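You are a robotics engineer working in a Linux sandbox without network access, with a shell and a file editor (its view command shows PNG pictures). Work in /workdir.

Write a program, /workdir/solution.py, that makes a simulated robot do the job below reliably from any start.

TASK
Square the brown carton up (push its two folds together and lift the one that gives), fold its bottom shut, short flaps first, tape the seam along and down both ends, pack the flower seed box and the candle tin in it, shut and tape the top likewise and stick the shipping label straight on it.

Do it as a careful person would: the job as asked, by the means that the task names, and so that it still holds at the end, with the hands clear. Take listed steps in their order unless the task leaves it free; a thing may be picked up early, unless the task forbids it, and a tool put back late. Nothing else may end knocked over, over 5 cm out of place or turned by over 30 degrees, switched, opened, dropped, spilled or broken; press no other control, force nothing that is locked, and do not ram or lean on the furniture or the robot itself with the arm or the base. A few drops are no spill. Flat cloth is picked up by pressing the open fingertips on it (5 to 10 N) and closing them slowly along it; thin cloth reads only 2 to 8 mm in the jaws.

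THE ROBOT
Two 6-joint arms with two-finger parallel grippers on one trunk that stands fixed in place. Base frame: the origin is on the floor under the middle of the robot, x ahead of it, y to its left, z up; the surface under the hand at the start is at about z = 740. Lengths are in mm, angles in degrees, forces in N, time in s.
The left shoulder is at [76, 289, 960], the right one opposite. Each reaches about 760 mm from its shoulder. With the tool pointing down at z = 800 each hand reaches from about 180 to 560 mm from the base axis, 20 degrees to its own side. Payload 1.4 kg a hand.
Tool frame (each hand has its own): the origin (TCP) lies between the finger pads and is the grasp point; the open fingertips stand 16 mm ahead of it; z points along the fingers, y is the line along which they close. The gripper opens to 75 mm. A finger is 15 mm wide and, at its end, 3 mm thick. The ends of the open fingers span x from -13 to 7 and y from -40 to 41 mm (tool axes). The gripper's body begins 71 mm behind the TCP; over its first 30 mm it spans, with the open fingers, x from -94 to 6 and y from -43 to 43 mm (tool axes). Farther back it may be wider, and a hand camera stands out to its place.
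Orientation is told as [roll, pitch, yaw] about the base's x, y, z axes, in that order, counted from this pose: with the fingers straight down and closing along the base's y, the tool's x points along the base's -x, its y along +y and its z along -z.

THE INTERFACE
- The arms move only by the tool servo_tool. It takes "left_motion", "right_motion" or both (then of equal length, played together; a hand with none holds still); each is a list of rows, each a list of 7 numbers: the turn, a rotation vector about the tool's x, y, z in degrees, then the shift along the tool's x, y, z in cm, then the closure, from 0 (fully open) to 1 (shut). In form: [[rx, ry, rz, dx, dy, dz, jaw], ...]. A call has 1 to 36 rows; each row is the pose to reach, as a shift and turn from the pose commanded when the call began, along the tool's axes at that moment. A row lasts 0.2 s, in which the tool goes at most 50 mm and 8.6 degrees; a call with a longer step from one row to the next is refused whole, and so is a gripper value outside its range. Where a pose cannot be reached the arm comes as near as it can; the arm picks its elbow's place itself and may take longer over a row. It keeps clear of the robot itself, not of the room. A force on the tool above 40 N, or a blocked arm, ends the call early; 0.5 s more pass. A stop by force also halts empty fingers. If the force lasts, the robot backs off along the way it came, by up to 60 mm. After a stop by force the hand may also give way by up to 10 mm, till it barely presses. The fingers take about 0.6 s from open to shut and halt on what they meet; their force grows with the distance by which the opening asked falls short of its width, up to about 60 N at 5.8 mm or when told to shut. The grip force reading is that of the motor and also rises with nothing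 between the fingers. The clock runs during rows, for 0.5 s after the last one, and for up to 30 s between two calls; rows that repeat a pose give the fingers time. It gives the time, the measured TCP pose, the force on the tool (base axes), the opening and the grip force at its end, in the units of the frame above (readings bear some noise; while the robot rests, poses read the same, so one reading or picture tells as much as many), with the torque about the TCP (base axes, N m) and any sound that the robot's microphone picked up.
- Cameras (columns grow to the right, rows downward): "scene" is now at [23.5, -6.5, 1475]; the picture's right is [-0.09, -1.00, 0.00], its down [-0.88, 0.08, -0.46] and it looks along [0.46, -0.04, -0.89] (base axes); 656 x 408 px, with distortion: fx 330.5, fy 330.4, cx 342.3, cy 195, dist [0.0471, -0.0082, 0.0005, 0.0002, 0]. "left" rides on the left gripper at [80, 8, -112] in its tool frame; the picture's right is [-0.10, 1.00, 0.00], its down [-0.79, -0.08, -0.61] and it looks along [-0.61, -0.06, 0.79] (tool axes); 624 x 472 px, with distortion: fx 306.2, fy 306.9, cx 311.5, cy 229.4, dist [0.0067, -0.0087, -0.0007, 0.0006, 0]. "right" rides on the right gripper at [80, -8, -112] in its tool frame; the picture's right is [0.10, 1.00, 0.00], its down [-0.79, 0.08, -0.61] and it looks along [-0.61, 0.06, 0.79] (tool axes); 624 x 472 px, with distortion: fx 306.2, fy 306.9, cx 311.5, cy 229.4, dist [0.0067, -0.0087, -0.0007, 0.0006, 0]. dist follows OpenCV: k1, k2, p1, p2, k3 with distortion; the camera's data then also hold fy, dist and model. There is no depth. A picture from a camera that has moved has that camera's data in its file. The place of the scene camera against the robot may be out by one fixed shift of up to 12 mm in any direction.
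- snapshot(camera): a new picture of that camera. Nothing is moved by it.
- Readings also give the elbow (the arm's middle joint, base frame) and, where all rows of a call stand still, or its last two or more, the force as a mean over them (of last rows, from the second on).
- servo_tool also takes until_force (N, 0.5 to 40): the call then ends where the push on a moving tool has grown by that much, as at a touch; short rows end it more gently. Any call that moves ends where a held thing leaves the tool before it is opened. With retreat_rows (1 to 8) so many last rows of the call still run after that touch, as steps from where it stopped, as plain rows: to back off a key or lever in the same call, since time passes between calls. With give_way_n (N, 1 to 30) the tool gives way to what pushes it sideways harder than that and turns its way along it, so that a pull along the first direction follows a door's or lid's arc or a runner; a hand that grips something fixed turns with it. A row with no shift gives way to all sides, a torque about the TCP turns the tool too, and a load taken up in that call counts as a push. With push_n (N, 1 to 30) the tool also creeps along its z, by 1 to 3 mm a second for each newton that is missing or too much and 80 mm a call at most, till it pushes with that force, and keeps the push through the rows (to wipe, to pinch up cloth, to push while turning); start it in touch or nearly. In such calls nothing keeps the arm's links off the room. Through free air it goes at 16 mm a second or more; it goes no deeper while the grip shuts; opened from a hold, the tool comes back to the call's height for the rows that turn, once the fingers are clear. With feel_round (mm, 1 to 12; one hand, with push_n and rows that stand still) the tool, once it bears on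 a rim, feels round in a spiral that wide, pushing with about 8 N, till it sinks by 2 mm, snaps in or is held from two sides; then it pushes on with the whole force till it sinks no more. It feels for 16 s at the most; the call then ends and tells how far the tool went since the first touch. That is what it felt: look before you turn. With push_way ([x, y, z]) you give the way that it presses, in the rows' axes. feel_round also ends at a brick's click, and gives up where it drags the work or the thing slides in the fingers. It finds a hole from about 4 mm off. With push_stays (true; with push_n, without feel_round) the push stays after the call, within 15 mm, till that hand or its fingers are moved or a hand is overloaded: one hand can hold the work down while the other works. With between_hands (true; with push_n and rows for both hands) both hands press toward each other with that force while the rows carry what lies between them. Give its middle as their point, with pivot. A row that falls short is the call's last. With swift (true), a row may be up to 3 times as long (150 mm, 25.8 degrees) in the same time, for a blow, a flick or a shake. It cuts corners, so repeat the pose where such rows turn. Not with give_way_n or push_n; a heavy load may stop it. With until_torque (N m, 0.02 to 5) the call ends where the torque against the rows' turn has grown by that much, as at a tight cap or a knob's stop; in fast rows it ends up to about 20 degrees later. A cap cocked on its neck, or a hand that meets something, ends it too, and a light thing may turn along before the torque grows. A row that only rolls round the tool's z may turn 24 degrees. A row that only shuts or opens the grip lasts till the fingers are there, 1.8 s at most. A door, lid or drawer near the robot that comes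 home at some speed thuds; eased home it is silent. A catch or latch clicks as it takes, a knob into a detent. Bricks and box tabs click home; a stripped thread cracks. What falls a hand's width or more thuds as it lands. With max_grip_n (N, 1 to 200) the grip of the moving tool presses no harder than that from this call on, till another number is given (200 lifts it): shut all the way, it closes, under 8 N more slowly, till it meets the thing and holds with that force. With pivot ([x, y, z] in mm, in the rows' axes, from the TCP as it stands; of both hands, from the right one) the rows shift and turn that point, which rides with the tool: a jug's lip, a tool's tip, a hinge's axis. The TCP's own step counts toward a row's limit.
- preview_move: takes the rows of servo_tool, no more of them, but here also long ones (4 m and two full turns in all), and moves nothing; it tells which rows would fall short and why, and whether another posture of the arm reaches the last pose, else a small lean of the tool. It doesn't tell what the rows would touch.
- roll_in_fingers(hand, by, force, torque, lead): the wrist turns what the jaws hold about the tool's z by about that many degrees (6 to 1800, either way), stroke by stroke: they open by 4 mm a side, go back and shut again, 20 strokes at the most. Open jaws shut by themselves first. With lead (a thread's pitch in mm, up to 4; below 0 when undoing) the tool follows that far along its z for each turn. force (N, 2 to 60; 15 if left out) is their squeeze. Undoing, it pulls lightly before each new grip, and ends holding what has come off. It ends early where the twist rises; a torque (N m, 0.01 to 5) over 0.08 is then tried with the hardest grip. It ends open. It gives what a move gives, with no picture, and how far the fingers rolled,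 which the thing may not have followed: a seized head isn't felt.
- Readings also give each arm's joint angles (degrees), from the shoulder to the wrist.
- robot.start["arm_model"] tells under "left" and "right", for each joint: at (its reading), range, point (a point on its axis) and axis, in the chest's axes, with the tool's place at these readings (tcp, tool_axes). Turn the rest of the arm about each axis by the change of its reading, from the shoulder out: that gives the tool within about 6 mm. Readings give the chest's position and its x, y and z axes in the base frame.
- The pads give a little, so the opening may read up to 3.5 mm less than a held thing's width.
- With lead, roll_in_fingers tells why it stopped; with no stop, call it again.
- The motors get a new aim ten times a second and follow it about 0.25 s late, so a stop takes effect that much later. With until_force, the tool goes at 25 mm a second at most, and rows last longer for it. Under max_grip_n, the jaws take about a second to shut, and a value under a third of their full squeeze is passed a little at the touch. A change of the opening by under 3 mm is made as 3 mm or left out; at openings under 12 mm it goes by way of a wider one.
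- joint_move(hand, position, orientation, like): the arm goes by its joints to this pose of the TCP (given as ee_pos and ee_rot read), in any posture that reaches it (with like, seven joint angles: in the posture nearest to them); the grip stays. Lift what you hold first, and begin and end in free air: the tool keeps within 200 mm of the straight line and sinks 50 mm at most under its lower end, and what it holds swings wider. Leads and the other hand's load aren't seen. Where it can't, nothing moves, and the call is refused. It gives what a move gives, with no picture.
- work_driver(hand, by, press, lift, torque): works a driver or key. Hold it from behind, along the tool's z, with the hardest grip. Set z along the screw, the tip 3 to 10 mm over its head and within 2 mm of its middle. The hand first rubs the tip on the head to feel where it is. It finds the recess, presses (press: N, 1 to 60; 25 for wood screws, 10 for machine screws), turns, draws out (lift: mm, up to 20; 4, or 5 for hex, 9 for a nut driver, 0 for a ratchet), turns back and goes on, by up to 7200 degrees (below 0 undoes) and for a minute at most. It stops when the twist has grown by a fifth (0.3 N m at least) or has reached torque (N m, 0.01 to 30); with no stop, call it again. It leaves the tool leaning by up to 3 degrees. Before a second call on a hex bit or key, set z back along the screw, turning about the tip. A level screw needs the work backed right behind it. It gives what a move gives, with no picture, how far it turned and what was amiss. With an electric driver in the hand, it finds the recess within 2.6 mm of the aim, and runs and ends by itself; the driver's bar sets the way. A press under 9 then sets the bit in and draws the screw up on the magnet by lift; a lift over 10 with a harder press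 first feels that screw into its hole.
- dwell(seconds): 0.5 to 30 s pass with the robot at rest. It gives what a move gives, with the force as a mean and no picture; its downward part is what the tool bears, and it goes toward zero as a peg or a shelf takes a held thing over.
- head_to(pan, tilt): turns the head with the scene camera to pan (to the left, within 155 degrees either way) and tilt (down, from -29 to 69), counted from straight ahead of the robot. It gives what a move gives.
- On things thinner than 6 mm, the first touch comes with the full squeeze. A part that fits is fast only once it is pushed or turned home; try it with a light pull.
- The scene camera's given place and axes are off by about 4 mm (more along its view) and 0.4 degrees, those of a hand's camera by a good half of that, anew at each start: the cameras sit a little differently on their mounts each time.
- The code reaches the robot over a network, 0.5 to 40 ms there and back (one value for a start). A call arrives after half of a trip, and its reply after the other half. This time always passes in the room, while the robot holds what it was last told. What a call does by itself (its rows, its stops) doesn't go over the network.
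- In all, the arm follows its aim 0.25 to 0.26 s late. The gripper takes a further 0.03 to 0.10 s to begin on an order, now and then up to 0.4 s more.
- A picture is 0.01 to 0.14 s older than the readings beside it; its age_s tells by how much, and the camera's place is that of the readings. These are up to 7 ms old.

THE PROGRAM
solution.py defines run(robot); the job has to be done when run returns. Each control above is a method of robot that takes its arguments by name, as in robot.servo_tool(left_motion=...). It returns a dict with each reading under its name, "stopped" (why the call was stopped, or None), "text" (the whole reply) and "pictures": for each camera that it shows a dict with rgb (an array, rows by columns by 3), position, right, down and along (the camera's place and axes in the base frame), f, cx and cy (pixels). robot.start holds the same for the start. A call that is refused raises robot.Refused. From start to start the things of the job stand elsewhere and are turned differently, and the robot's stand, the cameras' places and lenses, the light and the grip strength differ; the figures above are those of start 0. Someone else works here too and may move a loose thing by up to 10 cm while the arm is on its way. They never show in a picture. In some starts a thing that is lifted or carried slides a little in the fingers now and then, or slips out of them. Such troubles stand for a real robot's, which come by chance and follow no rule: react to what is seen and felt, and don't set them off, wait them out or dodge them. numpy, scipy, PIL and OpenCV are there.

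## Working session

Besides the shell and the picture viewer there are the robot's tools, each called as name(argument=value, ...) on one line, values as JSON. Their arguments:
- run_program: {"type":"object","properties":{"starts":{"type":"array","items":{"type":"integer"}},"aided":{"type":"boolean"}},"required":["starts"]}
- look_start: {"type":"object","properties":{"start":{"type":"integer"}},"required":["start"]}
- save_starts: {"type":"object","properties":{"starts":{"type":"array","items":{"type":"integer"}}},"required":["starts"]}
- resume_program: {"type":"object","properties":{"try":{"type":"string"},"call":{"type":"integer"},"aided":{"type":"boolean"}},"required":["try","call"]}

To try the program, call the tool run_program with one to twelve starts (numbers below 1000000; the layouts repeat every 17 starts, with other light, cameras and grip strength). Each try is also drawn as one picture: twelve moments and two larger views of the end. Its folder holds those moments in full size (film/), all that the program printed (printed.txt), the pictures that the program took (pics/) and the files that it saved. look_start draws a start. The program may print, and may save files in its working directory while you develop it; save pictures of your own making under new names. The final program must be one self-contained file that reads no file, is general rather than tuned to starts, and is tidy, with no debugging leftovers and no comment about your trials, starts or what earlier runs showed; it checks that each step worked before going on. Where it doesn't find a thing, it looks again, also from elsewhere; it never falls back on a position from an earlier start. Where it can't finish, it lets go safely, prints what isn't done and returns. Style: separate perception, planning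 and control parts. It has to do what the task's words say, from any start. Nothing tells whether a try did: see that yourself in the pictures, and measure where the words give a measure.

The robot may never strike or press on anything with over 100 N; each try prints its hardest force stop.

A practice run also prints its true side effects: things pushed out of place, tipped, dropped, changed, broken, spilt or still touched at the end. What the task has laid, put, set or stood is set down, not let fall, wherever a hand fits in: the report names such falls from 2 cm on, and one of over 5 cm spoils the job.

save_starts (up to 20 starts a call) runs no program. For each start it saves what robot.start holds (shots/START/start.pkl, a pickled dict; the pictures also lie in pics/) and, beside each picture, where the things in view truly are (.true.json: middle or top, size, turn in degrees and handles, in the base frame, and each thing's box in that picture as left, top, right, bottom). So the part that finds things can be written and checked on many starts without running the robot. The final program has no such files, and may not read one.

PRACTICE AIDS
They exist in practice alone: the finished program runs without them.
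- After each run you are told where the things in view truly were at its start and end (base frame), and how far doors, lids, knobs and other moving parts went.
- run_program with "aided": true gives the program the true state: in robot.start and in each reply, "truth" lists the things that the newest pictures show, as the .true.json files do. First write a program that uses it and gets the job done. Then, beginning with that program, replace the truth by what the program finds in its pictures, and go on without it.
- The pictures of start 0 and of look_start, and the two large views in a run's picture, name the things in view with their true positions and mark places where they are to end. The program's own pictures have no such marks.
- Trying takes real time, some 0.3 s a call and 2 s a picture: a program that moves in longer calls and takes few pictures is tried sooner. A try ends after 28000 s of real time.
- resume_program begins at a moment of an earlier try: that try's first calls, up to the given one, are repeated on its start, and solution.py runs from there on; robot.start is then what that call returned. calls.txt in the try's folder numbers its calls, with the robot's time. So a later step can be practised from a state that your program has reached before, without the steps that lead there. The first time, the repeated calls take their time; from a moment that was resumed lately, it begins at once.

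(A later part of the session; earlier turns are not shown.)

View /workdir/tmp/a.png

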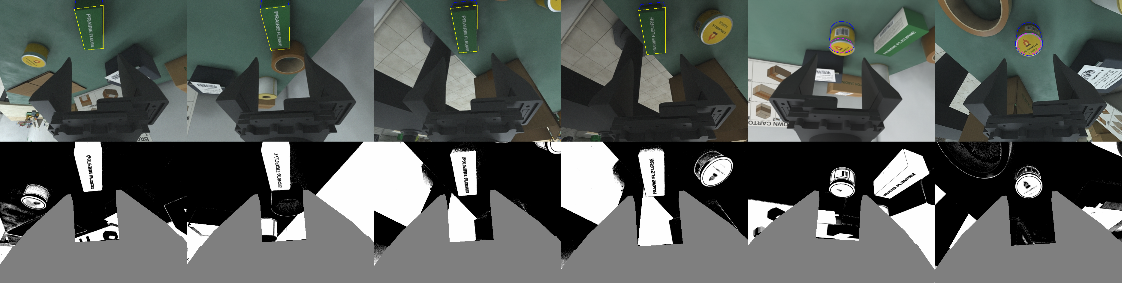

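```bash
cd /workdir && wc -l src/*.py && cat src/e_job.py
```

```text
   251 src/a_geometry.py
   572 src/b_perception.py
   539 src/c_planning.py
   248 src/d_control.py
   942 src/e_job.py
  2552 total
# ========================================================================================= the job

class Taping:
    """One strip of tape: up the far wall, along the seam and down the near wall, the left hand holding the flaps."""
    HOLDING = 13.0

    def __init__(self, rig, carton, upright, obstacles, laid):
        self.rig, self.carton, self.obstacles = rig, carton, obstacles
        self.top, self.grip, self.bias = SHUT_TOP[upright], GUN_GRIP, np.zeros(3)
        self.stuck_at = LONG / 2 - laid

    def roller(self):
        return apply(inv(self.carton) @ self.rig.right.pose, self.rig.right.point)

    def roll(self, x, z, slope, push=(0, 0, 0), rows=2):
        """Moves the roller, z counted from the top, and steers it back to the seam; gives the sounds heard."""
        rig, heard = self.rig, len(self.rig.sounds)
        goals = dict(right=gun_pose(self.carton, self.grip, x + self.bias[0], self.top + z + self.bias[2], slope, self.bias[1]))
        if rig.left.push.any():
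            goals['left'] = rig.left.goal
        pushes = dict(right=vec(*push), left=vec(-0.7 * push[0], 0, -self.HOLDING))
        rig.move(goals, 10, 4, rows, push={hand: self.carton[:3, :3] @ force for hand, force in pushes.items()})
        self.bias[1] = np.clip(self.bias[1] - 0.7 * self.roller()[1], -25, 25)
        return rig.sounds[heard:]

    def hold(self, hold, lift):
        rig = self.rig
        block = carton_block(self.carton, self.top + lift - 25)
        rig.travel('left', straddle_pose(self.carton, hold, 0, 0, self.top + lift), [*self.obstacles, block], OPENING)
        rig.settle('left', tries=1)
        rig.move(dict(left=straddle_pose(self.carton, hold, 0, 0, self.top + 2)), 8, push=dict(left=-self.HOLDING * Z))

    def let_go(self, hold, *way):
        rig = self.rig
        rig.move(dict(left=shift(0, 0, 6) @ rig.left.goal), rows=4, push=dict(left=0 * Z))
        rig.move(dict(left=[straddle_pose(self.carton, hold, x, y, self.top + z) for x, y, z in way]), 20)
        if rig.held_up('left', 40):
            raise Trouble('the left hand does not get clear')

    def start(self, empty):
        """Brings the roller over the far end and sees where it truly is, as the gun sags and slides in the fingers."""
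        rig = self.rig
        block = carton_block(self.carton, self.top + 50)
        rig.travel('right', gun_pose(self.carton, self.grip, 150, self.top + 25, 62), [*self.obstacles, block], gentle=True)
        rig.settle('right')
        view = rig.look(with_loads=True)
        gun = rig.right.pose @ inv(self.grip)
        off = find_roller(view, empty, gun)
        if off is None:
            raise Trouble('the tape gun does not sit well in the hand')
        self.grip = slid_grip(self.grip, off @ gun[:3, 2])
        rig.right.point = apply(inv(self.grip), ROLLER)

    def far_wall(self):
        """Presses the tape's end on the far wall and rolls up; again and harder if no tape is heard to come off."""
        for force in (4.5, 6, 7.5):
            self.rig.move(dict(right=gun_pose(self.carton, self.grip, 142 + self.bias[0], self.top - 50, FAR_SLOPE)), 15)
            self.rig.settle('right')
            self.roll(122, -52, FAR_SLOPE, rows=3)
            heard = self.roll(125, -52, FAR_SLOPE, (-force, 0, 0), 4)
            for z in (-42, -32, -22, -12):
                heard += self.roll(125, z, FAR_SLOPE, (-force, 0, 0))
            self.bias[0] = np.clip(self.roller()[0] - 122.5, -20, 12)
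            if 'rip' in heard + self.roll(127, -10, FAR_SLOPE, rows=4):
                self.roll(127, 16, FAR_SLOPE)
                return
        raise Trouble('the tape does not stick to the far wall')

    def set_down(self, force):
        """Sets the roller on the top, a little before the tape's end."""
        x = self.stuck_at = float(np.clip(self.stuck_at + 12, -76, 102))
        self.roll(x, 16, top_slope(x))
        self.roll(x, 9, top_slope(x))
        self.roll(x, 9, top_slope(x), (0, 0, -force), 4)
        self.bias[2] = np.clip(self.roller()[2] - self.top - 7.5, -6, 6)
        return x

    def along(self, x, end):
        """Rolls along the top; where no tape is heard to come off for a while, it goes back and presses harder."""
        force = 5.0
        while x > end:
            x = max(x - 12, end)
            if 'rip' in self.roll(x, 9, top_slope(x), (-1, 0, -force)):
                self.stuck_at = x
            elif self.stuck_at - x > 45:
                force += 2
                if force > 11:
                    raise Trouble('the tape does not come off the roll')
                self.roll(x, 18, top_slope(x), rows=3)
                x = self.set_down(force)
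        return x

    def near_wall(self, slope):
        """Rolls down the near wall and tilts the gun till its blade cuts the tape."""
        self.bias[2] = np.clip(self.roller()[2] - self.top - 7.5, -8, 8)
        self.roll(-102, 16, slope, rows=4)
        for x, z in ((-133, 16), (-133, -17), (-120, -17)):
            self.roll(x, z, slope)
        heard = self.roll(-123, -18, slope, (4.5, 0, 0), 4)
        for z, tilt in [(z, 0) for z in (-26, -35, -44, -53, -60)] + [(-60, tilt) for tilt in range(4, 25, 4)]:
            heard += self.roll(-123, z, slope + tilt, (4.5, 0, 0))
            if 'snap' in heard and (z < -40 or heard.count('rip') > 2):
                break
        slope = np.clip(slope + tilt, NEAR_SLOPE + 8, 60)
        self.roll(-140, z + 5, slope, rows=4)
        self.rig.move(dict(right=gun_pose(self.carton, self.grip, -150 + self.bias[0], self.top + 35, slope)), 20)

    def lay(self, near_slope):
        """Lays the strip, or what is missing of it."""
        if self.stuck_at > 44:
            self.hold(FIRST_HOLD, 75)
            if self.stuck_at > 100:
                self.far_wall()
            x = self.along(self.set_down(5), 58)
            self.let_go(FIRST_HOLD, (-6, 30, 21), (-6, 60, 35), (10, 150, 80))
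        else:
            x = self.set_down(5)
        x = self.along(x, -76)
        self.hold(SECOND_HOLD, 35)
        self.along(x, -100)
        self.near_wall(near_slope)
        self.let_go(SECOND_HOLD, (-28, 100, 70))


class Job:
    """The steps of the job. Each looks first, acts if it has to, and is called again till it sees its aim reached."""
    HEAD = (-14, 54)
    STATES = dict(lying=(lying_shape, (85,), (10,), 160), inverted=(standing_shape(False), None, (3, 10, 10, 10), 256),
                  tumbled=(tumbled_shape, (), (), 230), upright=(standing_shape(True), None, (3, 10, 10, 10), 182))

    def __init__(self, robot):
        self.rig = Rig(robot)
        self.items = make_items()
        self.poster, self.left_edge = on_table(640, -150, 0), 330.0
        self.feeder = self.gun = self.gun_home = self.table = self.places = self.view = None
        self.state, self.carton, self.clutter = 'flat', None, []
        self.flaps, self.short_leans = (0, 0, 0), (0, 0)
        self.holding, self.rest = {}, dict(PARK)
        self.label_hand, self.label_pressed = None, False
        self.squeeze = 15.0
        self.strips = 0

    def steps(self):
        box, tin = self.items
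        return [('look over the table', self.survey), ('calibrate', self.calibrate), ('plan the places', self.plan_places),
                (f'set the {box.name} aside', lambda: self.set_aside(box)), (f'set the {tin.name} aside', lambda: self.set_aside(tin)),
                ('bring the carton within reach', self.fetch), ('calibrate at the work place', self.calibrate),
                ('square the carton up', self.square), ('stand it bottom up', self.invert),
                ('fold the bottom shut', lambda: self.fold_end(False)), ('tape the bottom', lambda: self.tape_end(False)),
                ('turn the carton over', self.turn_over),
                (f'pack the {box.name}', lambda: self.pack(box)), (f'pack the {tin.name}', lambda: self.pack(tin)),
                ('fold the top shut', lambda: self.fold_end(True)), ('tape the top', lambda: self.tape_end(True)),
                ('stick the label on', self.label)]

    # What is in the way, and looking.

    @property
    def tall(self):
        return [*poster_blocks(self.poster), wall_block(self.left_edge)]

    def carton_blocks(self):
        if self.carton is None:
            return []
        if self.state == 'flat':
            return [Block(self.carton.frame, (-112, -127, 0), (262, 127, 12))]
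        height = self.STATES[self.state][3]
        if self.state in ('lying', 'tumbled'):
            half = 115 if self.state == 'lying' else 80
            return [Block(self.carton.frame, (-128, -half, 0), (128, half, height))]
        return [carton_block(self.carton.frame, height - 76 * (1 - sincos(min(self.flaps))[1]))]

    def in_transit(self):
        return [LOW_THINGS, *self.tall, *self.carton_blocks()]

    def fixtures(self):
        return [*self.tall, *feeder_blocks(self.feeder), *gun_blocks(self.gun), *self.clutter, *BODY]

    def at_table(self, but=None):
        loose = [item.block() for item in self.items if item is not but and not item.packed]
        return [*self.fixtures(), *loose]

    def go(self, hand, goal, gap=None, gentle=False):
        """Travels to a pose; the other arm makes way if it has to."""
        try:
            self.rig.travel(hand, goal, self.in_transit(), gap, gentle)
        except OutOfReach:
            self.park(OTHER[hand])
            self.rig.travel(hand, goal, self.in_transit(), gap, gentle)

    def park(self, *hands):
        for hand in sorted(hands or HANDS, key=lambda hand: -self.rig.arm[hand].goal[2, 3]):
            if apart(self.rig.arm[hand].goal, self.rest[hand]) > 40:
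                self.view = None
                self.rig.travel(hand, self.rest[hand], self.in_transit(), gentle=self.rig.arm[hand].gripping)

    def overview(self):
        self.park()
        if self.view is None:
            self.view = self.rig.look()
        return self.view

    def find(self, name, finder, least=0.45):
        """Looks for a thing: from the head as it stands, then with the head turned."""
        seen = finder(self.overview())
        if seen.quality < least:
            for head in (self.HEAD, (12, 56), (-35, 52), (-10, 66)):
                self.rig.robot.head_to(pan=head[0], tilt=head[1])
                seen = finder(self.rig.look())
                if seen.quality >= least:
                    break
            self.rig.robot.head_to(pan=self.HEAD[0], tilt=self.HEAD[1])
            self.view = None
        if seen.quality < least:
            raise Trouble(f'the {name} is not to be seen')
        return seen

    def fit_carton(self, view, state):
        if state == 'flat':
            return find_flat_carton(view)
        shape, extra, spread, _ = self.STATES[state]
        yaws, extra = (range(-120, 60, 12), (90, *self.flaps)) if extra is None else (range(-48, 49, 12), extra)
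        return find_carton(view, shape, self.carton.frame, yaws, extra, spread)

    def observe(self, *states):
        """Finds the carton and tells in which of these states it is."""
        fits = {}

        def finder(view):
            fits.update({state: self.fit_carton(view, state) for state in states})
            return fits[max(states, key=lambda state: fits[state].pixels * (1.01 if state == self.state else 1))]

        self.carton = self.find('carton', finder)
        self.state = next(state for state in states if fits[state] is self.carton)
        return self.state

    def confirm(self):
        """With the hands about to touch the carton, checks that it still is where it was seen."""
        seen, view = self.carton, self.rig.look()
        shape = flat_shape if self.state == 'flat' else lambda: self.STATES[self.state][0](*seen.extra)
        if Match(view, shape, seen.frame, 40).share_seen(shape(), seen.frame) < 0.4:
            return
        now = refine(view, shape, seen.frame)
        if now.quality < 0.3 or apart(now.frame, seen.frame) > 16:
            raise Trouble('the carton has been moved')

    def approach(self, hand, name, shape, frame, ready, gap):
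        """Goes to a pose in a thing's frame and looks at the thing from there; gives the thing's frame."""
        for _ in range(3):
            self.go(hand, frame @ ready, gap)
            self.rig.settle(hand)
            seen = refine(self.rig.look(hand), shape, frame, margin=60)
            if seen.quality < 0.4 or apart(seen.frame, frame, 0) > 35:
                break
            found = pose(seen.frame[:3, 3], frame[:3, :3]) if shape is tin_shape else seen.frame
            if apart(found, frame) < 18:
                return found
            frame = found
        raise Trouble(f'the {name} has been moved')

    def reach_for(self, hand, name, shape, frame, ready, grip, gap):
        """Lowers the open hand round a thing, with a last look before the fingers pass its top; gives the thing's frame."""
        rig, frame = self.rig, self.approach(hand, name, shape, frame, ready, gap)
        way = [frame @ blend(grip, ready, height / (ready[2, 3] - grip[2, 3])) for height in (34, 11, 0)]
        rig.move({hand: way[0]}, 15)
        rig.settle(hand, tries=1)
        seen = refine(rig.look(hand), shape, frame)
        if seen.quality < 0.35 or apart(seen.frame @ grip, frame @ grip, 0) > 12:
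            raise Trouble(f'the {name} has been moved')
        for goal in way[1:]:
            rig.move({hand: goal}, 10)
            if rig.arm[hand].lag[2] < -9:
                raise Trouble(f'the {hand} hand has come down on something')
        return frame

    # Getting ready.

    def survey(self):
        self.rig.robot.head_to(pan=self.HEAD[0], tilt=self.HEAD[1])
        self.observe('flat')
        self.find_surroundings()
        return True

    def find_surroundings(self):
        poster = find_poster(self.overview())
        self.poster = poster.frame if poster.quality > 0.35 else self.poster
        self.left_edge = max(self.left_edge, find_left_edge(self.overview()))
        roll = find_spare_roll(self.overview())
        self.clutter = roll_blocks(roll.frame) if roll.quality > 0.4 else []

    def calibrate(self):
        rig = self.rig
        self.observe('flat')
        before, views = self.carton.frame, []
        for hand in HANDS:
            for goal in viewing_poses(rig.arm[hand], apply(before, (75, 0, 10)), [*self.in_transit(), *BODY], 5):
                try:
                    rig.travel(hand, goal, self.in_transit(), OPENING)
                except OutOfReach:
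                    continue
                views.append(rig.look(hand))
            self.park()
        self.observe('flat')
        if apart(self.carton.frame, before) > 4:
            raise Trouble('the carton has been moved')
        calibration, agreeing = rig.calibration.extended([self.overview(), *views], before)
        if min(agreeing.count(hand) for hand in HANDS) < 3:
< truncated lines 314-642 >
...d: [plain.at(hand, mark) for mark in np.linspace(fold.marks[-1], 70, 9)[1:]] for hand in HANDS},
                 dict.fromkeys(HANDS, 10), dict.fromkeys(HANDS, 0 * Z))
        rig.move({hand: plain.ready(hand) for hand in HANDS}, 20)
        return True, (70, 70) if short else (48, 48)

    def fold_end(self, upright):
        self.observe('upright' if upright else 'inverted')
        across, along = (self.places.top_across, self.places.top_along) if upright else (self.places.bottom_across, self.places.bottom_along)
        if min(self.flaps) > 45 and min(self.leans) > 25:
            self.short_leans, self.strips = (0, 0), 0
            return True
        if not self.flaps[0]:
            if self.relocate(across):
                done, self.short_leans = self.fold(True, upright, np.minimum(self.short_leans, 70))
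                self.flaps = (88 * done, 0, 0)
        elif self.relocate(along):
            _, leans = self.fold(False, upright, self.leans)
            self.flaps = (88, *leans) if max(leans) > 10 else (0, 0, 0)
        return False

    def gun_stop(self):
        """The place beside the carton where the gun is turned upright and level again."""
        return on_table(390, self.carton.frame[1, 3] - 250, 0)

    def gun_ease(self, frames):
        return comfort(self.rig.right, shift(0, 0, 35) @ np.array(frames) @ GUN_GRIP, GUN_IN_HAND, [*self.tall, *self.carton_blocks(), *BODY])

    def gun_way(self):
        """Hand poses that carry the gun level and low from its place toward the carton."""
        frames = np.array([self.gun_home, *line(self.gun_home, self.gun_stop(), 12, 2)])
        ease = self.gun_ease(frames)
        return list(shift(0, 0, 35) @ frames[:1 + np.argmax(np.r_[ease[1:] < min(ease[0], 6) - 1, True])] @ self.holding['right'][1])

    def handy_near(self, gun):
        """The frame next to this one in which the gun is easiest to take."""
        steps = np.array(list(product((-18, 0, 18), (-18, 0, 18), range(-16, 17, 8))), float)
        frames = [on_table(*(place_of(gun) + step)) for step in steps]
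        return frames[np.argmax(np.minimum(self.gun_ease(frames), 14) - 0.1 * np.linalg.norm(steps, axis=1))]

    def drag_gun(self, goal):
        """Drags the gun by its handle toward a frame, as far as one grip allows."""
        rig = self.rig
        frames = np.array([shift(0, 0, 80) @ self.gun, self.gun, *line(self.gun, goal, 8, 3)])
        ease = {hand: comfort(arm, frames @ HANDLE_GRIPS[:, None], hand_balls(55), [*self.tall, *self.carton_blocks(), *BODY])
                for hand, arm in rig.arm.items()}
        least = {hand: np.minimum.accumulate(ease[hand].clip(max=14), 1) for hand in HANDS}
        worth = {hand: least[hand].clip(min=0).mean(1) - 20 * np.abs(HANDLE_GRIPS[:, 2, 1]) for hand in HANDS}
        hand = max(HANDS[::-1], key=lambda hand: worth[hand].max())
        i = worth[hand].argmax()
        grip, way = HANDLE_GRIPS[i], frames[2:][least[hand][i, 2:] > 2]
        if not len(way):
            raise Trouble('the tape gun is out of reach')
        self.grip_gun(hand, grip, 18)
        rig.move({hand: way[-1] @ grip}, 8, 3)
        rig.insist({hand: unit(rig.arm[hand].lag)}, 8)
        rig.press(2, **{hand: 0 * Z})
        rig.jaws(hand, 55)
        rig.move({hand: shift(0, 0, 80) @ way[-1] @ grip}, 20)

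    def fetch_gun(self):
        """Tells whether the gun lies so that it can be taken for taping; if not, drags it nearer."""
        self.gun = self.find('tape gun', find_gun).frame
        if self.gun_home is None:
            self.gun_home = self.handy_near(self.gun)
        if self.gun_ease(self.gun) > min(self.gun_ease(self.gun_home) - 5, 7):
            return True
        self.drag_gun(self.gun_home)
        return False

    def grip_gun(self, hand, grip, force):
        rig = self.rig
        self.gun = self.reach_for(hand, 'tape gun', gun_shape, self.gun, shift(0, 0, 80) @ grip, grip, 55)
        rig.settle(hand, tries=1)
        if not 12 < rig.grip(hand, force) < 36:
            raise Trouble('the tape gun is not between the fingers')

    def take_gun(self):
        rig = self.rig
        self.grip_gun('right', GUN_GRIP, 200)
        self.holding['right'] = None, GUN_GRIP
        back = inv(GUN_GRIP)
        rig.right.carry(carried_balls(GUN_GRIP, GUN_BALLS), (*apply(back, (20, -5, 28)), 4.3), apply(back, ROLLER))
        rig.move(dict(right=shift(0, 0, 35) @ self.gun @ GUN_GRIP), 7)

    def carry_gun(self, way):
        """Joins a low way at its nearest pose and follows it."""
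        rig = self.rig
        first = np.argmin([apart(rig.right.goal, T) for T in way])
        obstacles = [TABLE_TOP, *self.tall, *feeder_blocks(self.feeder), *self.carton_blocks()]
        rig.travel('right', way[first], obstacles, gentle=True)
        rig.play(dict(right=way[first:]))

    def put_gun_back(self):
        rig = self.rig
        goal = self.gun_home @ self.holding['right'][1]
        self.carry_gun(self.gun_way()[::-1])
        if rig.right.lag[2] > -6:
            rig.settle('right')
        rig.move(dict(right=shift(0, 0, -1) @ goal), 5)
        rig.right.carry()
        rig.move(dict(right=goal), rows=2)
        self.release('right', 45)
        self.gun = self.gun_home
        rig.move(dict(right=shift(0, 0, 80) @ goal), 20)

    def tape_end(self, upright):
        self.observe('upright' if upright else 'inverted')
        carton, empty = facing(self.carton.frame, 0), self.overview()
        laid = tape_length(empty, carton, SHUT_TOP[upright]) if self.strips and np.mean(self.carton.extra[2:]) > 70 else 0
        if not self.fetch_gun():
            return False
        if laid > LONG + 35 and apart(self.gun, self.gun_home) < 25:
            return True
        if self.strips > 3:
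            raise Trouble('the tape does not hold')
        if laid <= LONG + 35 and not self.relocate(self.places.top_along if upright else self.places.bottom_along, 32):
            return False
        self.take_gun()
        if laid <= LONG + 35:
            self.carry_gun(self.gun_way())
            taping = Taping(self.rig, carton, upright, [LOW_THINGS, *self.tall], laid)
            taping.start(empty)
            self.holding['right'] = None, taping.grip
            self.confirm()
            self.strips += 1
            self.flaps = (88, 75, 75)
            taping.lay(NEAR_SLOPE - 4 * (laid > LONG))
            self.flaps = (88, 90, 90)
        self.put_gun_back()
        return False

    # Turning the carton over.

    def tumble(self):
        """Lifts the carton's near end between a pad of each hand, so that it swings onto the far one."""
        rig, carton = self.rig, facing(self.carton.frame, 0)
        for hand in HANDS[::-1]:
            self.go(hand, pads(carton, -88, 195, 55, 18)[hand], OPENING)
        rig.move(pads(carton, *TUMBLE[0], 12), 15)
        rig.settle(*HANDS)
        self.confirm()
        rig.move(pads(carton, *TUMBLE[0], -2), rows=3)
        rig.move(pads(carton, *TUMBLE[0]), rows=4, push={hand: -4 * side * carton[:3, 1] for hand, side in SIDE.items()})
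        for where in TUMBLE[1:]:
            rig.move(pads(carton, *where), 8, 3)
        self.state, self.carton.frame = 'tumbled', carton @ shift(35, 0, 0)
        rig.move(pads(carton, 25, 198, 80, 3), rows=4, push=dict(left=0 * Z, right=0 * Z))
        rig.move(pads(carton, 25, 205, 80, 15), 10)
        rig.move(pads(carton, 15, 260, 70, 30), 20)

    def turn_over(self):
        """The carton on its end has nearly the outline of one that is bottom up; the tape on its top tells them apart."""
        self.flaps = (0, 0, 0) if self.state == 'upright' else (88, 90, 90)
        if self.state == 'tumbled':
            seam = facing(self.fit_carton(self.overview(), 'inverted').frame, 0)
            self.state = 'inverted' if tape_length(self.overview(), seam, SHUT_TOP[False]) > LONG - 30 else 'tumbled'
        state = self.observe('upright', 'tumbled') if self.state == 'upright' else self.observe(self.state)
        if state == 'inverted':
            self.tumble()
        elif state == 'tumbled':
            middle, place = self.places.bottom_along, self.places.top_across
            self.tip_up(middle, CLOSED_END, LONG + CARD / 2)
            grip = inv(middle) @ self.rig.right.goal
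            self.state, self.carton.frame = 'upright', place
            self.rig.play(dict(right=[frame @ grip for frame in line(middle, place, 10, 4.5)]))
            self.leave_flap('right')
        return state == 'upright'

    # The label.

    def room_for_label(self):
        """The nearest place for the carton at which it is not in the way of the hand that takes the label."""
        carton = facing(self.carton.frame, 0)

        def worth(aside):
            frame = shift(0, aside, 0) @ carton
            ease = min(plan_label(self.rig.arm, self.feeder, shift(0, short, 0) @ frame, self.tall)[0] for short in (0, -20 * np.sign(aside)))
            room = min(block.distance(apply(frame, patch((-115, -80), (115, 80)))).min() for block in self.fixtures())
            return ease + min(room - 15, 0) - 0.01 * abs(aside) - 6 * bool(aside)

        return shift(0, max((0, *range(-150, -29, 20), *range(30, 151, 20)), key=worth), 0) @ carton

    def take_label(self):
        """Pinches the label where it overhangs its feeder and peels it off."""
        rig = self.rig
        self.feeder = self.find('shipping label', find_feeder).frame
        place = self.room_for_label()
        if apart(place, self.carton.frame, 0) > 1:
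            return self.slide(place)
        _, hand, style = plan_label(rig.arm, self.feeder, place, self.tall)
        self.feeder = self.approach(hand, 'shipping label', feeder_shape, self.feeder, label_pose(BASE, -90, FEEDER_TOP + 75, 45, style), 26)
        edge = find_label(rig.look(hand), self.feeder) @ shift(-57, 0, FEEDER_TOP)
        rig.move({hand: [label_pose(edge, -42, 30, 34, style), label_pose(edge, -40, 6, 28, style)]}, 20)
        rig.creep(hand, [label_pose(edge, x, 5, 27, style) for x in (-32, -24, -16, -9, 0)])
        if abs(rig.arm[hand].lag[2]) > 7 or rig.grip(hand, 15) > 3.5:
            rig.jaws(hand, 26)
            rig.move({hand: label_pose(edge, -30, 7, 30, style)}, 8)
            raise Trouble('the fingers have missed the label')
        rig.move({hand: [label_pose(edge, x, z, 30, style) for x, z in PEEL]}, 6)
        rig.arm[hand].carry(np.array([(0, 0, 60, 45.0)]))
        self.label_hand, self.label_pressed = (hand, style), False
        self.rest[hand] = label_pose(on_table(420, place[1, 3] + 330 * SIDE[hand], 0), 0, 240, 30, style)
        stayed = refine(self.overview(), label_shape(FEEDER_TOP), self.feeder)
        if stayed.quality > 0.7 and apart(stayed.frame, self.feeder) < 40:
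            self.label_gone(hand)
            raise Trouble('the label has not come off its feeder')

    def label_gone(self, hand):
        self.rig.arm[hand].carry()
        self.rest, self.label_hand = dict(PARK), None

    def dab(self, hand, label, meanwhile=lambda: None):
        """Presses the label down point by point; something else may be done while the first point is pinned."""
        rig = self.rig
        points = dab_poses(rig.arm[hand], label, self.tall)
        rig.travel(hand, shift(0, 0, 40) @ points[0], self.in_transit(), 0)
        rig.settle(hand)
        for i, point in enumerate(points):
            rig.move({hand: [shift(0, 0, 20) @ point, point]}, 10)
            rig.press(**{hand: -5 * Z})
            if i == 0:
                meanwhile()
            rig.press(2, **{hand: 0 * Z})
            rig.move({hand: shift(0, 0, 20) @ point}, 12)
        self.label_pressed = True

    def lay_label(self):
        """Lowers the hanging label onto the top; the other hand pins it while the first lets go."""
        rig = self.rig
        hand, style = self.label_hand
        spot = label_spot(self.carton.frame, hand)
        over = spot @ shift(-49, 0, 0)

        def let_go():
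            rig.jaws(hand, 14)
            rig.move({hand: [label_pose(over, x, z, 30, style) for x, z in ((-10, 16), (-20, 15), (-35, 18))]}, 5)
            rig.move({hand: shift(-10, 60 * SIDE[hand], 35) @ rig.arm[hand].goal}, 12)
            self.park(hand)

        self.go(hand, label_pose(over, 0, 95, 30, style), gentle=True)
        rig.settle(hand)
        self.confirm()
        rig.move({hand: label_pose(over, 0, 17, 30, style)}, 6)
        self.label_gone(hand)
        self.dab(OTHER[hand], spot, let_go)

    def label(self):
        self.observe('upright')
        carton = facing(self.carton.frame, 0)
        guesses = [carton @ shift(x, y, 0) for x in range(-40, 41, 10) for y in range(-50, 51, 10)]
        stuck = search(self.overview(), label_shape(SHUT_TOP[True]), guesses)
        x, y, yaw = place_of(inv(carton) @ stuck.frame)
        if stuck.quality < 0.5 or abs(x) > 70 or abs(y) > 60:
            self.lay_label() if self.label_hand else self.take_label()
            return False
        if not self.label_pressed:
            self.dab('left' if stuck.frame[1, 3] > 0 else 'right', carton @ shift(x, y, SHUT_TOP[True]))
            return False
        if abs(wrap(yaw, 180)) > 8:
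            print('the label is not straight')
        return True

    # Getting out of trouble.

    def withdraw(self):
        """Lifts the hands clear of the work and sets down what they hold."""
        rig = self.rig
        for hand, arm in rig.arm.items():
            if hand in self.holding and (arm.width < 8 or not arm.gripping):
                self.release(hand, OPENING)
            if apart(arm.pose, self.rest[hand]) > 60:
                arm.goal, arm.push = arm.pose, np.zeros(3)
                keep = hand in self.holding or self.rest[hand] is not PARK[hand]
                rig.move({hand: arm.pose}, rows=4, gaps=None if keep else {hand: max(arm.gap, min(arm.width + 12, OPENING))})
                rig.move({hand: shift(0, 0, 50) @ arm.goal @ shift(0, 0, -30)}, 15)
        for hand, (item, _) in list(self.holding.items()):
            self.put_down(hand) if item else self.put_gun_back()
        self.view = None
        self.park()

    def attempt(self, step):
        troubles = 0
        for _ in range(14):
            try:
                if step():
                    return True
            except Trouble as trouble:
                print('trouble:', trouble)
                troubles += 1
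                for _ in range(3):
                    try:
                        self.withdraw()
                        break
                    except Trouble as more:
                        print('trouble:', more)
                if troubles > 4:
                    break
        return False


def run(robot):
    job = Job(robot)
    steps = job.steps()
    for i, (_, step) in enumerate(steps):
        if not job.attempt(step):
            print('not done:', '; '.join(name for name, _ in steps[i:]))
            return
    print('done')
```

```bash
cd /workdir && sed -n 312,645p src/e_job.py
```

```text
        return True

    def plan_places(self):
        self.observe('flat')
        self.feeder = self.find('shipping label', find_feeder).frame
        self.gun = self.find('tape gun', find_gun).frame
        for item in self.items:
            item.frame = self.find(item.name, item.find).frame
        self.find_surroundings()
        loose = [apply(item.frame, item.shape()['thing'][0]) for item in self.items]
        self.table = TableMap(self.overview(), [apply(self.carton.frame, flat_shape()['card'][0]), *loose], feeder_blocks(self.feeder)[1])
        self.places = Places(self.rig.arm, self.table, self.fixtures(), self.items)
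        return True

    # The two things to be packed.

    def best_grip(self, hand, item, leans, rolls):
        """The best grip with the opening of the jaws for it, and its comfort."""
        grips = item.grips(leans, rolls)
        options = [[item.frame @ grip, item.frame @ above(grip)] for grip, _, _ in grips]
        obstacles = [TABLE_TOP, *self.at_table(item), *(self.carton_blocks() if self.state != 'flat' else [])]
        for gap in (OPENING, item.size[1] + 15):
            best, ease = best_of(self.rig.arm[hand], options, [0.05 * lean + 0.3 * abs(roll) for _, lean, roll in grips], gap, obstacles)
            if ease > 5:
                break
        return (grips[best][0], gap), ease

    def pick(self, hand, item, grip, gap):
        rig = self.rig
        item.frame = self.reach_for(hand, item.name, item.shape, item.frame, above(grip), grip, gap)
        if abs(rig.grip(hand, item.force) - item.size[1] + 1.5) > 6:
            raise Trouble(f'the {item.name} is not between the fingers')
        self.holding[hand] = item, grip
        rig.arm[hand].carry(carried_balls(grip, item.balls()))
        rig.move({hand: shift(0, 0, 100) @ item.frame @ grip}, 15)

    def release(self, hand, gap):
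        self.rig.jaws(hand, gap, 5)
        self.rig.arm[hand].carry()
        del self.holding[hand]

    def free_spot(self, hand, item, grip):
        """A frame at the left of the table where this grip can set the thing down and the left hand take it again."""
        others = [other.frame[:3, 3] for other in self.items if other is not item and not other.packed]
        spots = [vec(x, y, TABLE) for x in range(240, 541, 20) for y in np.arange(self.places.busy_to + 25, 420, 20)]
        spots = [p for p in spots if all(math.dist(p, other) > 110 for other in others)]
        spots = sorted(spots, key=lambda p: 0.1 * math.dist(p[:2], (360, 220)) - min(self.table.room(p[None])[0], 60))[:40]
        frames = np.array([on_table(p[0], p[1], yaw) for p in spots for yaw in range(-180, 180, 20)])
        obstacles, balls = [TABLE_TOP, *self.at_table(item)], hand_balls(OPENING)
        down = comfort(self.rig.arm[hand], frames @ grip, balls, obstacles)
        again = np.max([comfort(self.rig.left, frames @ g, balls, obstacles) for g, _, _ in item.grips([item.lean], [0])[::3 if len(item.headings) > 2 else 1]], 0)
        room = np.minimum(self.table.room(frames[:, :3, 3]), 60)
        return frames[np.argmax(2 * np.minimum(down, 10) + 2 * np.minimum(again, 10) + 0.5 * room - 0.002 * np.arange(len(frames)))]

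    def put_down(self, hand):
        rig = self.rig
        item, grip = self.holding[hand]
        spot = self.free_spot(hand, item, grip)
        self.go(hand, shift(0, 0, 90) @ spot @ grip, gentle=True)
        rig.move({hand: shift(0, 0, 15) @ spot @ grip}, 15)
        rig.settle(hand)
        rig.move({hand: shift(0, 0, -1) @ spot @ grip}, 5)
        self.release(hand, OPENING)
        item.frame = spot
        rig.move({hand: shift(0, 0, 80) @ spot @ grip}, 20)

    def move_item(self, item):
        choices = {hand: self.best_grip(hand, item, range(0, 51, 10), (0, -10, 10, -20, 20)) for hand in HANDS}
        hand = 'left' if choices['left'][1] > min(choices['right'][1], 11) - 1 else 'right'
        self.pick(hand, item, *choices[hand][0])
        self.put_down(hand)

    def set_aside(self, item):
        item.frame = self.find(item.name, item.find).frame
        if item.frame[1, 3] > self.places.busy_to and self.best_grip('left', item, [item.lean], [0])[1] > 5:
            return True
        self.move_item(item)
        return False

    def pack(self, item):
        rig = self.rig
        self.observe('upright')
        if item.packed:
            seen = item.find(self.overview())
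            inside = seen.frame is None or np.all(np.abs(apply(inv(self.carton.frame), seen.frame[:3, 3])[:2]) < (125, 100))
            item.packed = inside or seen.quality < 0.5
            return item.packed
        if not self.relocate(self.places.top_across):
            return False
        item.frame = self.find(item.name, item.find).frame
        grip, ease = self.best_grip('left', item, [item.lean], [0])
        if ease < 2:
            self.move_item(item)
            return False
        self.pick('left', item, *grip)
        way = [reach_in(facing(self.carton.frame, -90), *point) for point in item.way]
        self.go('left', way[0], gentle=True)
        rig.settle('left')
        self.confirm()
        for goal in way[1:]:
            rig.move(dict(left=goal), 10, 3)
            if rig.held_up('left', 14):
                raise Trouble(f'the {item.name} does not go in')
        self.release('left', item.size[1] + 7)
        item.packed = True
        rig.move(dict(left=way[-2::-1]), 12, 3)
        return False

    # From a flat carton to a tube that stands bottom up.

    def ready_to_square(self):
        frame = self.carton.frame
        room = comfort(self.rig.right, lift_pose(frame, 275, 0), hand_balls(7), self.at_table())
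        return apart(frame, self.places.flat, 200) < (32 if room > 1 else 12)

    def fetch(self):
        """Drags the flat carton to its place with the fingertips, keeping away from the back of the table."""
        rig = self.rig
        self.observe('flat')
        start, goal = self.carton.frame, self.places.flat
        if self.ready_to_square():
            return True
        touches = plan_drag(rig.arm, start, goal, self.at_table())

        def at(frame, z):
            return {hand: drag_pose(rig.arm[hand], frame, spot, z, pitch) for hand, (spot, pitch) in touches.items()}

        if len(touches) == 1:
            goal = pose(blend(start, goal, 0.45)[:3, 3], start[:3, :3])
            way = line(start, goal, 10)
        else:
            beyond = blend(start, goal, 1 + min(12 / apart(start, goal, 0), 1.2))
            near, far = sorted((start, beyond), key=lambda frame: frame[0, 3])
            bend = blend(on_table(near[0, 3], far[1, 3], yaw_of(goal)), near, 0.25)
            way = line(start, bend, 10, 2.5) + line(bend, beyond, 10, 2.5)
        for hand, ready in at(start, 60).items():
            self.go(hand, ready, 0)
        rig.move(at(start, 22), 15)
        rig.settle(*touches)
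        self.confirm()
        rig.move(at(start, 8), rows=4, push=dict.fromkeys(touches, -(8 - 2 * len(touches)) * Z))
        rig.play({hand: [at(frame, 8)[hand] for frame in way] for hand in touches})
        rig.press(2, **dict.fromkeys(touches, 0 * Z))
        self.carton.frame = goal
        rig.move(at(goal, 70), 20)
        return False

    def square(self):
        """Pushes the two folds together, lifts the one that gives and bends the tube past square, as it springs back."""
        rig = self.rig
        if self.observe('flat', 'lying') == 'lying':
            corner, flat = self.carton.extra[0], self.carton.frame @ spin(-90)
            if corner > 80:
                return True
        elif not self.fetch():
            return False
        else:
            corner, flat = 0.0, self.carton.frame
        styles = list(product((45, 38, 52), (0, 12, 24, -12), (0, -15, -30)))
        options = [[stop_pose(flat, u, z, style) for u, z in ((-132, 60), (-113, 1), (-150, 3))] for style in styles]
        costs = [0.1 * abs(tilt - 45) + 0.05 * abs(heading) + 0.05 * abs(v) for tilt, heading, v in styles]
        style = styles[best_of(rig.left, options, costs, 0, self.at_table())[0]]
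        along = flat[:3, 0]

        def stop(u, z):
            return stop_pose(flat, u, z, style)

        def begin(out):
            return arc_pose(flat, corner - 8, 150, out) if corner else lift_pose(flat, 267 + out / 4, 2 * out - 28)

        self.go('left', stop(-132, 60), 0)
        self.go('right', begin(45), 7)
        rig.move(dict(left=stop(-127, 12), right=begin(20)), 15)
        rig.settle(*HANDS)
        self.confirm()
        rig.move(dict(left=stop(-127, 0), right=begin(20 if corner else 13.5)), 3, push=dict(left=-2 * Z, right=-1 * Z))
        if not corner:
            rig.move(dict(left=stop(-113, 1), right=lift_pose(flat, 264, -1)), rows=6,
                     push=dict(left=6 * along - 4 * Z, right=-6 * along - 2 * Z))
            rig.move(dict(left=stop(-113, 1), right=lift_pose(flat, 264, 10)), rows=4,
                     push=dict(left=self.squeeze * (along - 0.35 * Z), right=-self.squeeze * along))
            self.squeeze = min(self.squeeze + 4, 27)
        for angle, force in ((12, 12), (25, 6), (45, 3), (70, 1), (90, 0)):
            if angle > corner:
                rig.move(dict(left=stop(-113, 1), right=arc_pose(flat, angle, np.interp(angle, (45, 90), (150, 143)))), 10,
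                         push=dict(left=force * along - 4 * Z, right=-force * along))
        rig.move(dict(right=arc_pose(flat, 95, 141, 6)), rows=3, push=dict(right=-4 * Z))
        rig.move(dict(left=stop(-113, 2)), push=dict(left=0 * Z))
        rig.move(dict(left=stop(-150, 3)), 8)
        rig.move(dict(left=[stop(-190, 90), stop(-260, 150)]), 25)
        for angle in (110, 125, 137):
            rig.move(dict(right=arc_pose(flat, angle, 143)), 8, push=dict(right=-4 * Z if angle < 120 else -3 * Z))
        rig.dwell(17)
        rig.move(dict(right=[arc_pose(flat, angle, 143) for angle in (130, 115, 100, 90)]), 10, push=dict(right=-1 * Z))
        rig.move(dict(right=[arc_pose(flat, 80, 170), lift_pose(flat, 200, 200)]), 10, push=dict(right=0 * Z))
        self.state, self.carton.frame = 'lying', flat @ spin(90)
        return False

    def tip_up(self, goal, far, height):
        """Pinches the upper flap and tips the carton onto its far end; the flap stays in the hand."""
        rig = self.rig
        tipping = Tipping(self.carton.frame, goal, far, height)
        self.go('right', flap_ready(tipping.frame, height, 55), 45)
        rig.move(dict(right=flap_ready(tipping.frame, height, 7)))
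        rig.settle('right')
        self.confirm()
        rig.move(dict(right=[flap_ready(tipping.frame, height, 7, 55), tipping.at(0)]), 15)
        if not 1.5 < rig.grip('right', 15) < 7:
            raise Trouble('the flap is not between the fingers')
        rig.play(dict(right=[tipping.at(share) for share in np.linspace(0, 1, 25)[1:]]))
        rig.move(dict(right=shift(0, 0, -20) @ tipping.at(1)), 4)

    def flap_ease(self, hand, poses):
        return comfort(self.rig.arm[hand], poses, hand_balls(35), [*self.tall, *BODY])

    def off_flap(self, hand, grip):
        return grip @ OFF_FLAP[self.flap_ease(hand, grip @ OFF_FLAP).clip(max=12).argmax()]

    def leave_flap(self, hand):
        self.rig.jaws(hand, 25)
        self.rig.move({hand: self.off_flap(hand, self.rig.arm[hand].goal)}, 20)

    def invert(self):
        if self.observe('lying', 'inverted') == 'inverted':
            return True
        self.tip_up(self.places.bottom_across @ spin(90), LONG_TIP, SHORT + CARD / 2)
        self.state, self.carton.frame = 'inverted', self.places.bottom_across
        self.leave_flap('right')
        return False

    # Shutting an end.

    @property
    def leans(self):
        """How far the two long flaps were last seen to lean in."""
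        return [angle if angle > 7 else 0.0 for angle in self.carton.extra[2:]]

    def relocate(self, place, within=22):
        """Tells whether the carton is at a place; if not, takes it there."""
        start = self.carton.frame
        if apart(start, facing(place, yaw_of(start))) < within:
            return True
        self.slide(place) if min(self.leans) > STANDING else self.lead(place)
        return False

    def lead(self, place):
        """Leads the carton over the table by a standing flap."""
        rig, start = self.rig, self.carton.frame
        turn = wrap(yaw_of(place) - yaw_of(start), 180)
        goals = [pose(place[:3, 3], start[:3, :3] @ rz(a)) for a in (turn, turn - math.copysign(180, turn)) if abs(a) < 120]
        choices = list(product(goals, flap_grips(self.state == 'upright', self.leans)))
        ways = np.array([[blend(start, goal, share) @ grip for share in np.linspace(0, 1, 7)] for goal, grip in choices])
        ends = ways[:, [0, -1], None] @ OFF_FLAP
        ease = {hand: np.minimum(self.flap_ease(hand, ways).min(1), self.flap_ease(hand, ends).max(2).min(1)) for hand in HANDS}
        hand = max(HANDS, key=lambda hand: ease[hand].max())
        goal, grip = choices[ease[hand].argmax()]
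        self.go(hand, self.off_flap(hand, start @ grip), 35)
        rig.settle(hand)
        self.confirm()
        rig.move({hand: start @ grip}, 15)
        if not 1.5 < rig.grip(hand, 15) < 7:
            raise Trouble('the flap is not between the fingers')
        rig.play({hand: [frame @ grip for frame in line(start, goal, 10, 4.5)]})
        self.carton.frame = goal
        self.leave_flap(hand)

    def slide(self, goal):
        """Slides the carton by its folded long flaps; untaped, they press on the fingers by their own spring."""
        rig, start = self.rig, facing(self.carton.frame, yaw_of(goal))
        hand, hold = plan_slide(rig.arm, start, goal, SHUT_TOP[self.state == 'upright'], [*self.tall, *BODY])
        self.go(hand, shift(0, 0, 75) @ start @ hold, OPENING)
        rig.settle(hand)
        self.confirm()
        down = np.interp(min(self.leans), (58, 75), (0, -9)) * Z
        rig.move({hand: start @ hold}, 8, push={hand: down})
        rig.press(**{hand: down + 3 * (goal[:3, 3] - start[:3, 3]) / max(apart(goal, start, 0), 30)})
        rig.move({hand: goal @ hold}, 8, 3)
        rig.move({hand: shift(0, 0, 6) @ goal @ hold}, rows=4, push={hand: 0 * Z})
        self.carton.frame = goal
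        rig.move({hand: shift(0, 0, 75) @ goal @ hold}, 15)

    def bend(self, fold, **roles):
        """Pushes flaps over step by step, harder where a hand stays behind; gives the angle at which they stuck, if they did."""
        rig = self.rig
        fold.roles.update(roles)
        pushing = [hand for hand in HANDS if fold.roles[hand] == 'push']
        for mark in (-8, 0):
            rig.move({hand: fold.at(hand, mark) for hand in HANDS}, 12, rows=2, gaps={hand: fold.gap(hand, mark) for hand in HANDS},
                     push=fold.balanced(dict.fromkeys(pushing, 0 * Z)))
        pushes = {hand: (4.5 if fold.short else 7) * fold.way(hand, 0) for hand in pushing}
        for begin, end in zip(fold.marks, fold.marks[1:]):
            marks = np.linspace(begin, end, int((end - begin) / 5) + 1)[1:]
            ways = {hand: fold.way(hand, end) for hand in pushing}
            pushes = {hand: rotv(SIDE[hand] * (end - begin) * fold.frame[:3, 0]) @ pushes[hand] for hand in pushing}
            rig.play(*[{hand: [part(hand, mark) for mark in marks] for hand in HANDS} for part in (fold.at, fold.gap)], fold.balanced(pushes))
            rig.insist(ways, 9 if fold.short or end < 30 else 12, fold.balanced)
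            pushes = {hand: rig.arm[hand].push for hand in pushing}
            behind = max(rig.arm[hand].lag @ ways[hand] for hand in pushing)
            if behind > (22 if end > 150 else 14):
                back = {hand: fold.at(hand, min(end - behind, 35)) for hand in HANDS}
                rig.move(back, 8, rows=5, gaps=dict.fromkeys(pushing, 35), push=dict.fromkeys(HANDS, 0 * Z))
                rig.move({hand: shift(0, 0, 50 if hand in pushing else 75) @ back[hand] for hand in HANDS}, 12)
                return end - behind

    def fold(self, short, upright, leans):
        """Folds the short flaps together or the long ones in turn, and holds them a while, as the creases set slowly.

        Tells whether it did, and how far the flaps should lean now.
        """
        rig = self.rig
        fold, plain = Folding(self.carton.frame, short, upright, leans), Folding(self.carton.frame, short, upright)
        for hand in HANDS[::-1]:
            self.go(hand, fold.ready(hand), fold.gap(hand, -15))
        rig.settle(*HANDS, tries=1)
        self.confirm()
        rig.move({hand: fold.at(hand, -12) for hand in HANDS})
        rig.settle(*HANDS)
        second, first = sorted(HANDS, key=fold.leans.get)
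        for roles in [{}] if short else [{second: 'back'}, {first: 'hold', second: 'push'}]:
            stuck = self.bend(fold, **roles)
            if stuck is not None:
                return False, [max(0.6 * (fold.touch(hand, stuck)[0] - 8), fold.leans[hand]) for hand in HANDS]
        rig.dwell(20 if short else 6)
        rig.play({hand: [plain.at(hand, mark) for mark in np.linspace(fold.marks[-1], 70, 9)[1:]] for hand in HANDS},
                 dict.fromkeys(HANDS, 10), dict.fromkeys(HANDS, 0 * Z))
        rig.move({hand: plain.ready(hand) for hand in HANDS}, 20)
        return True, (70, 70) if short else (48, 48)

    def fold_end(self, upright):
        self.observe('upright' if upright else 'inverted')
        across, along = (self.places.top_across, self.places.top_along) if upright else (self.places.bottom_across, self.places.bottom_along)
        if min(self.flaps) > 45 and min(self.leans) > 25:
            self.short_leans, self.strips = (0, 0), 0
            return True
```

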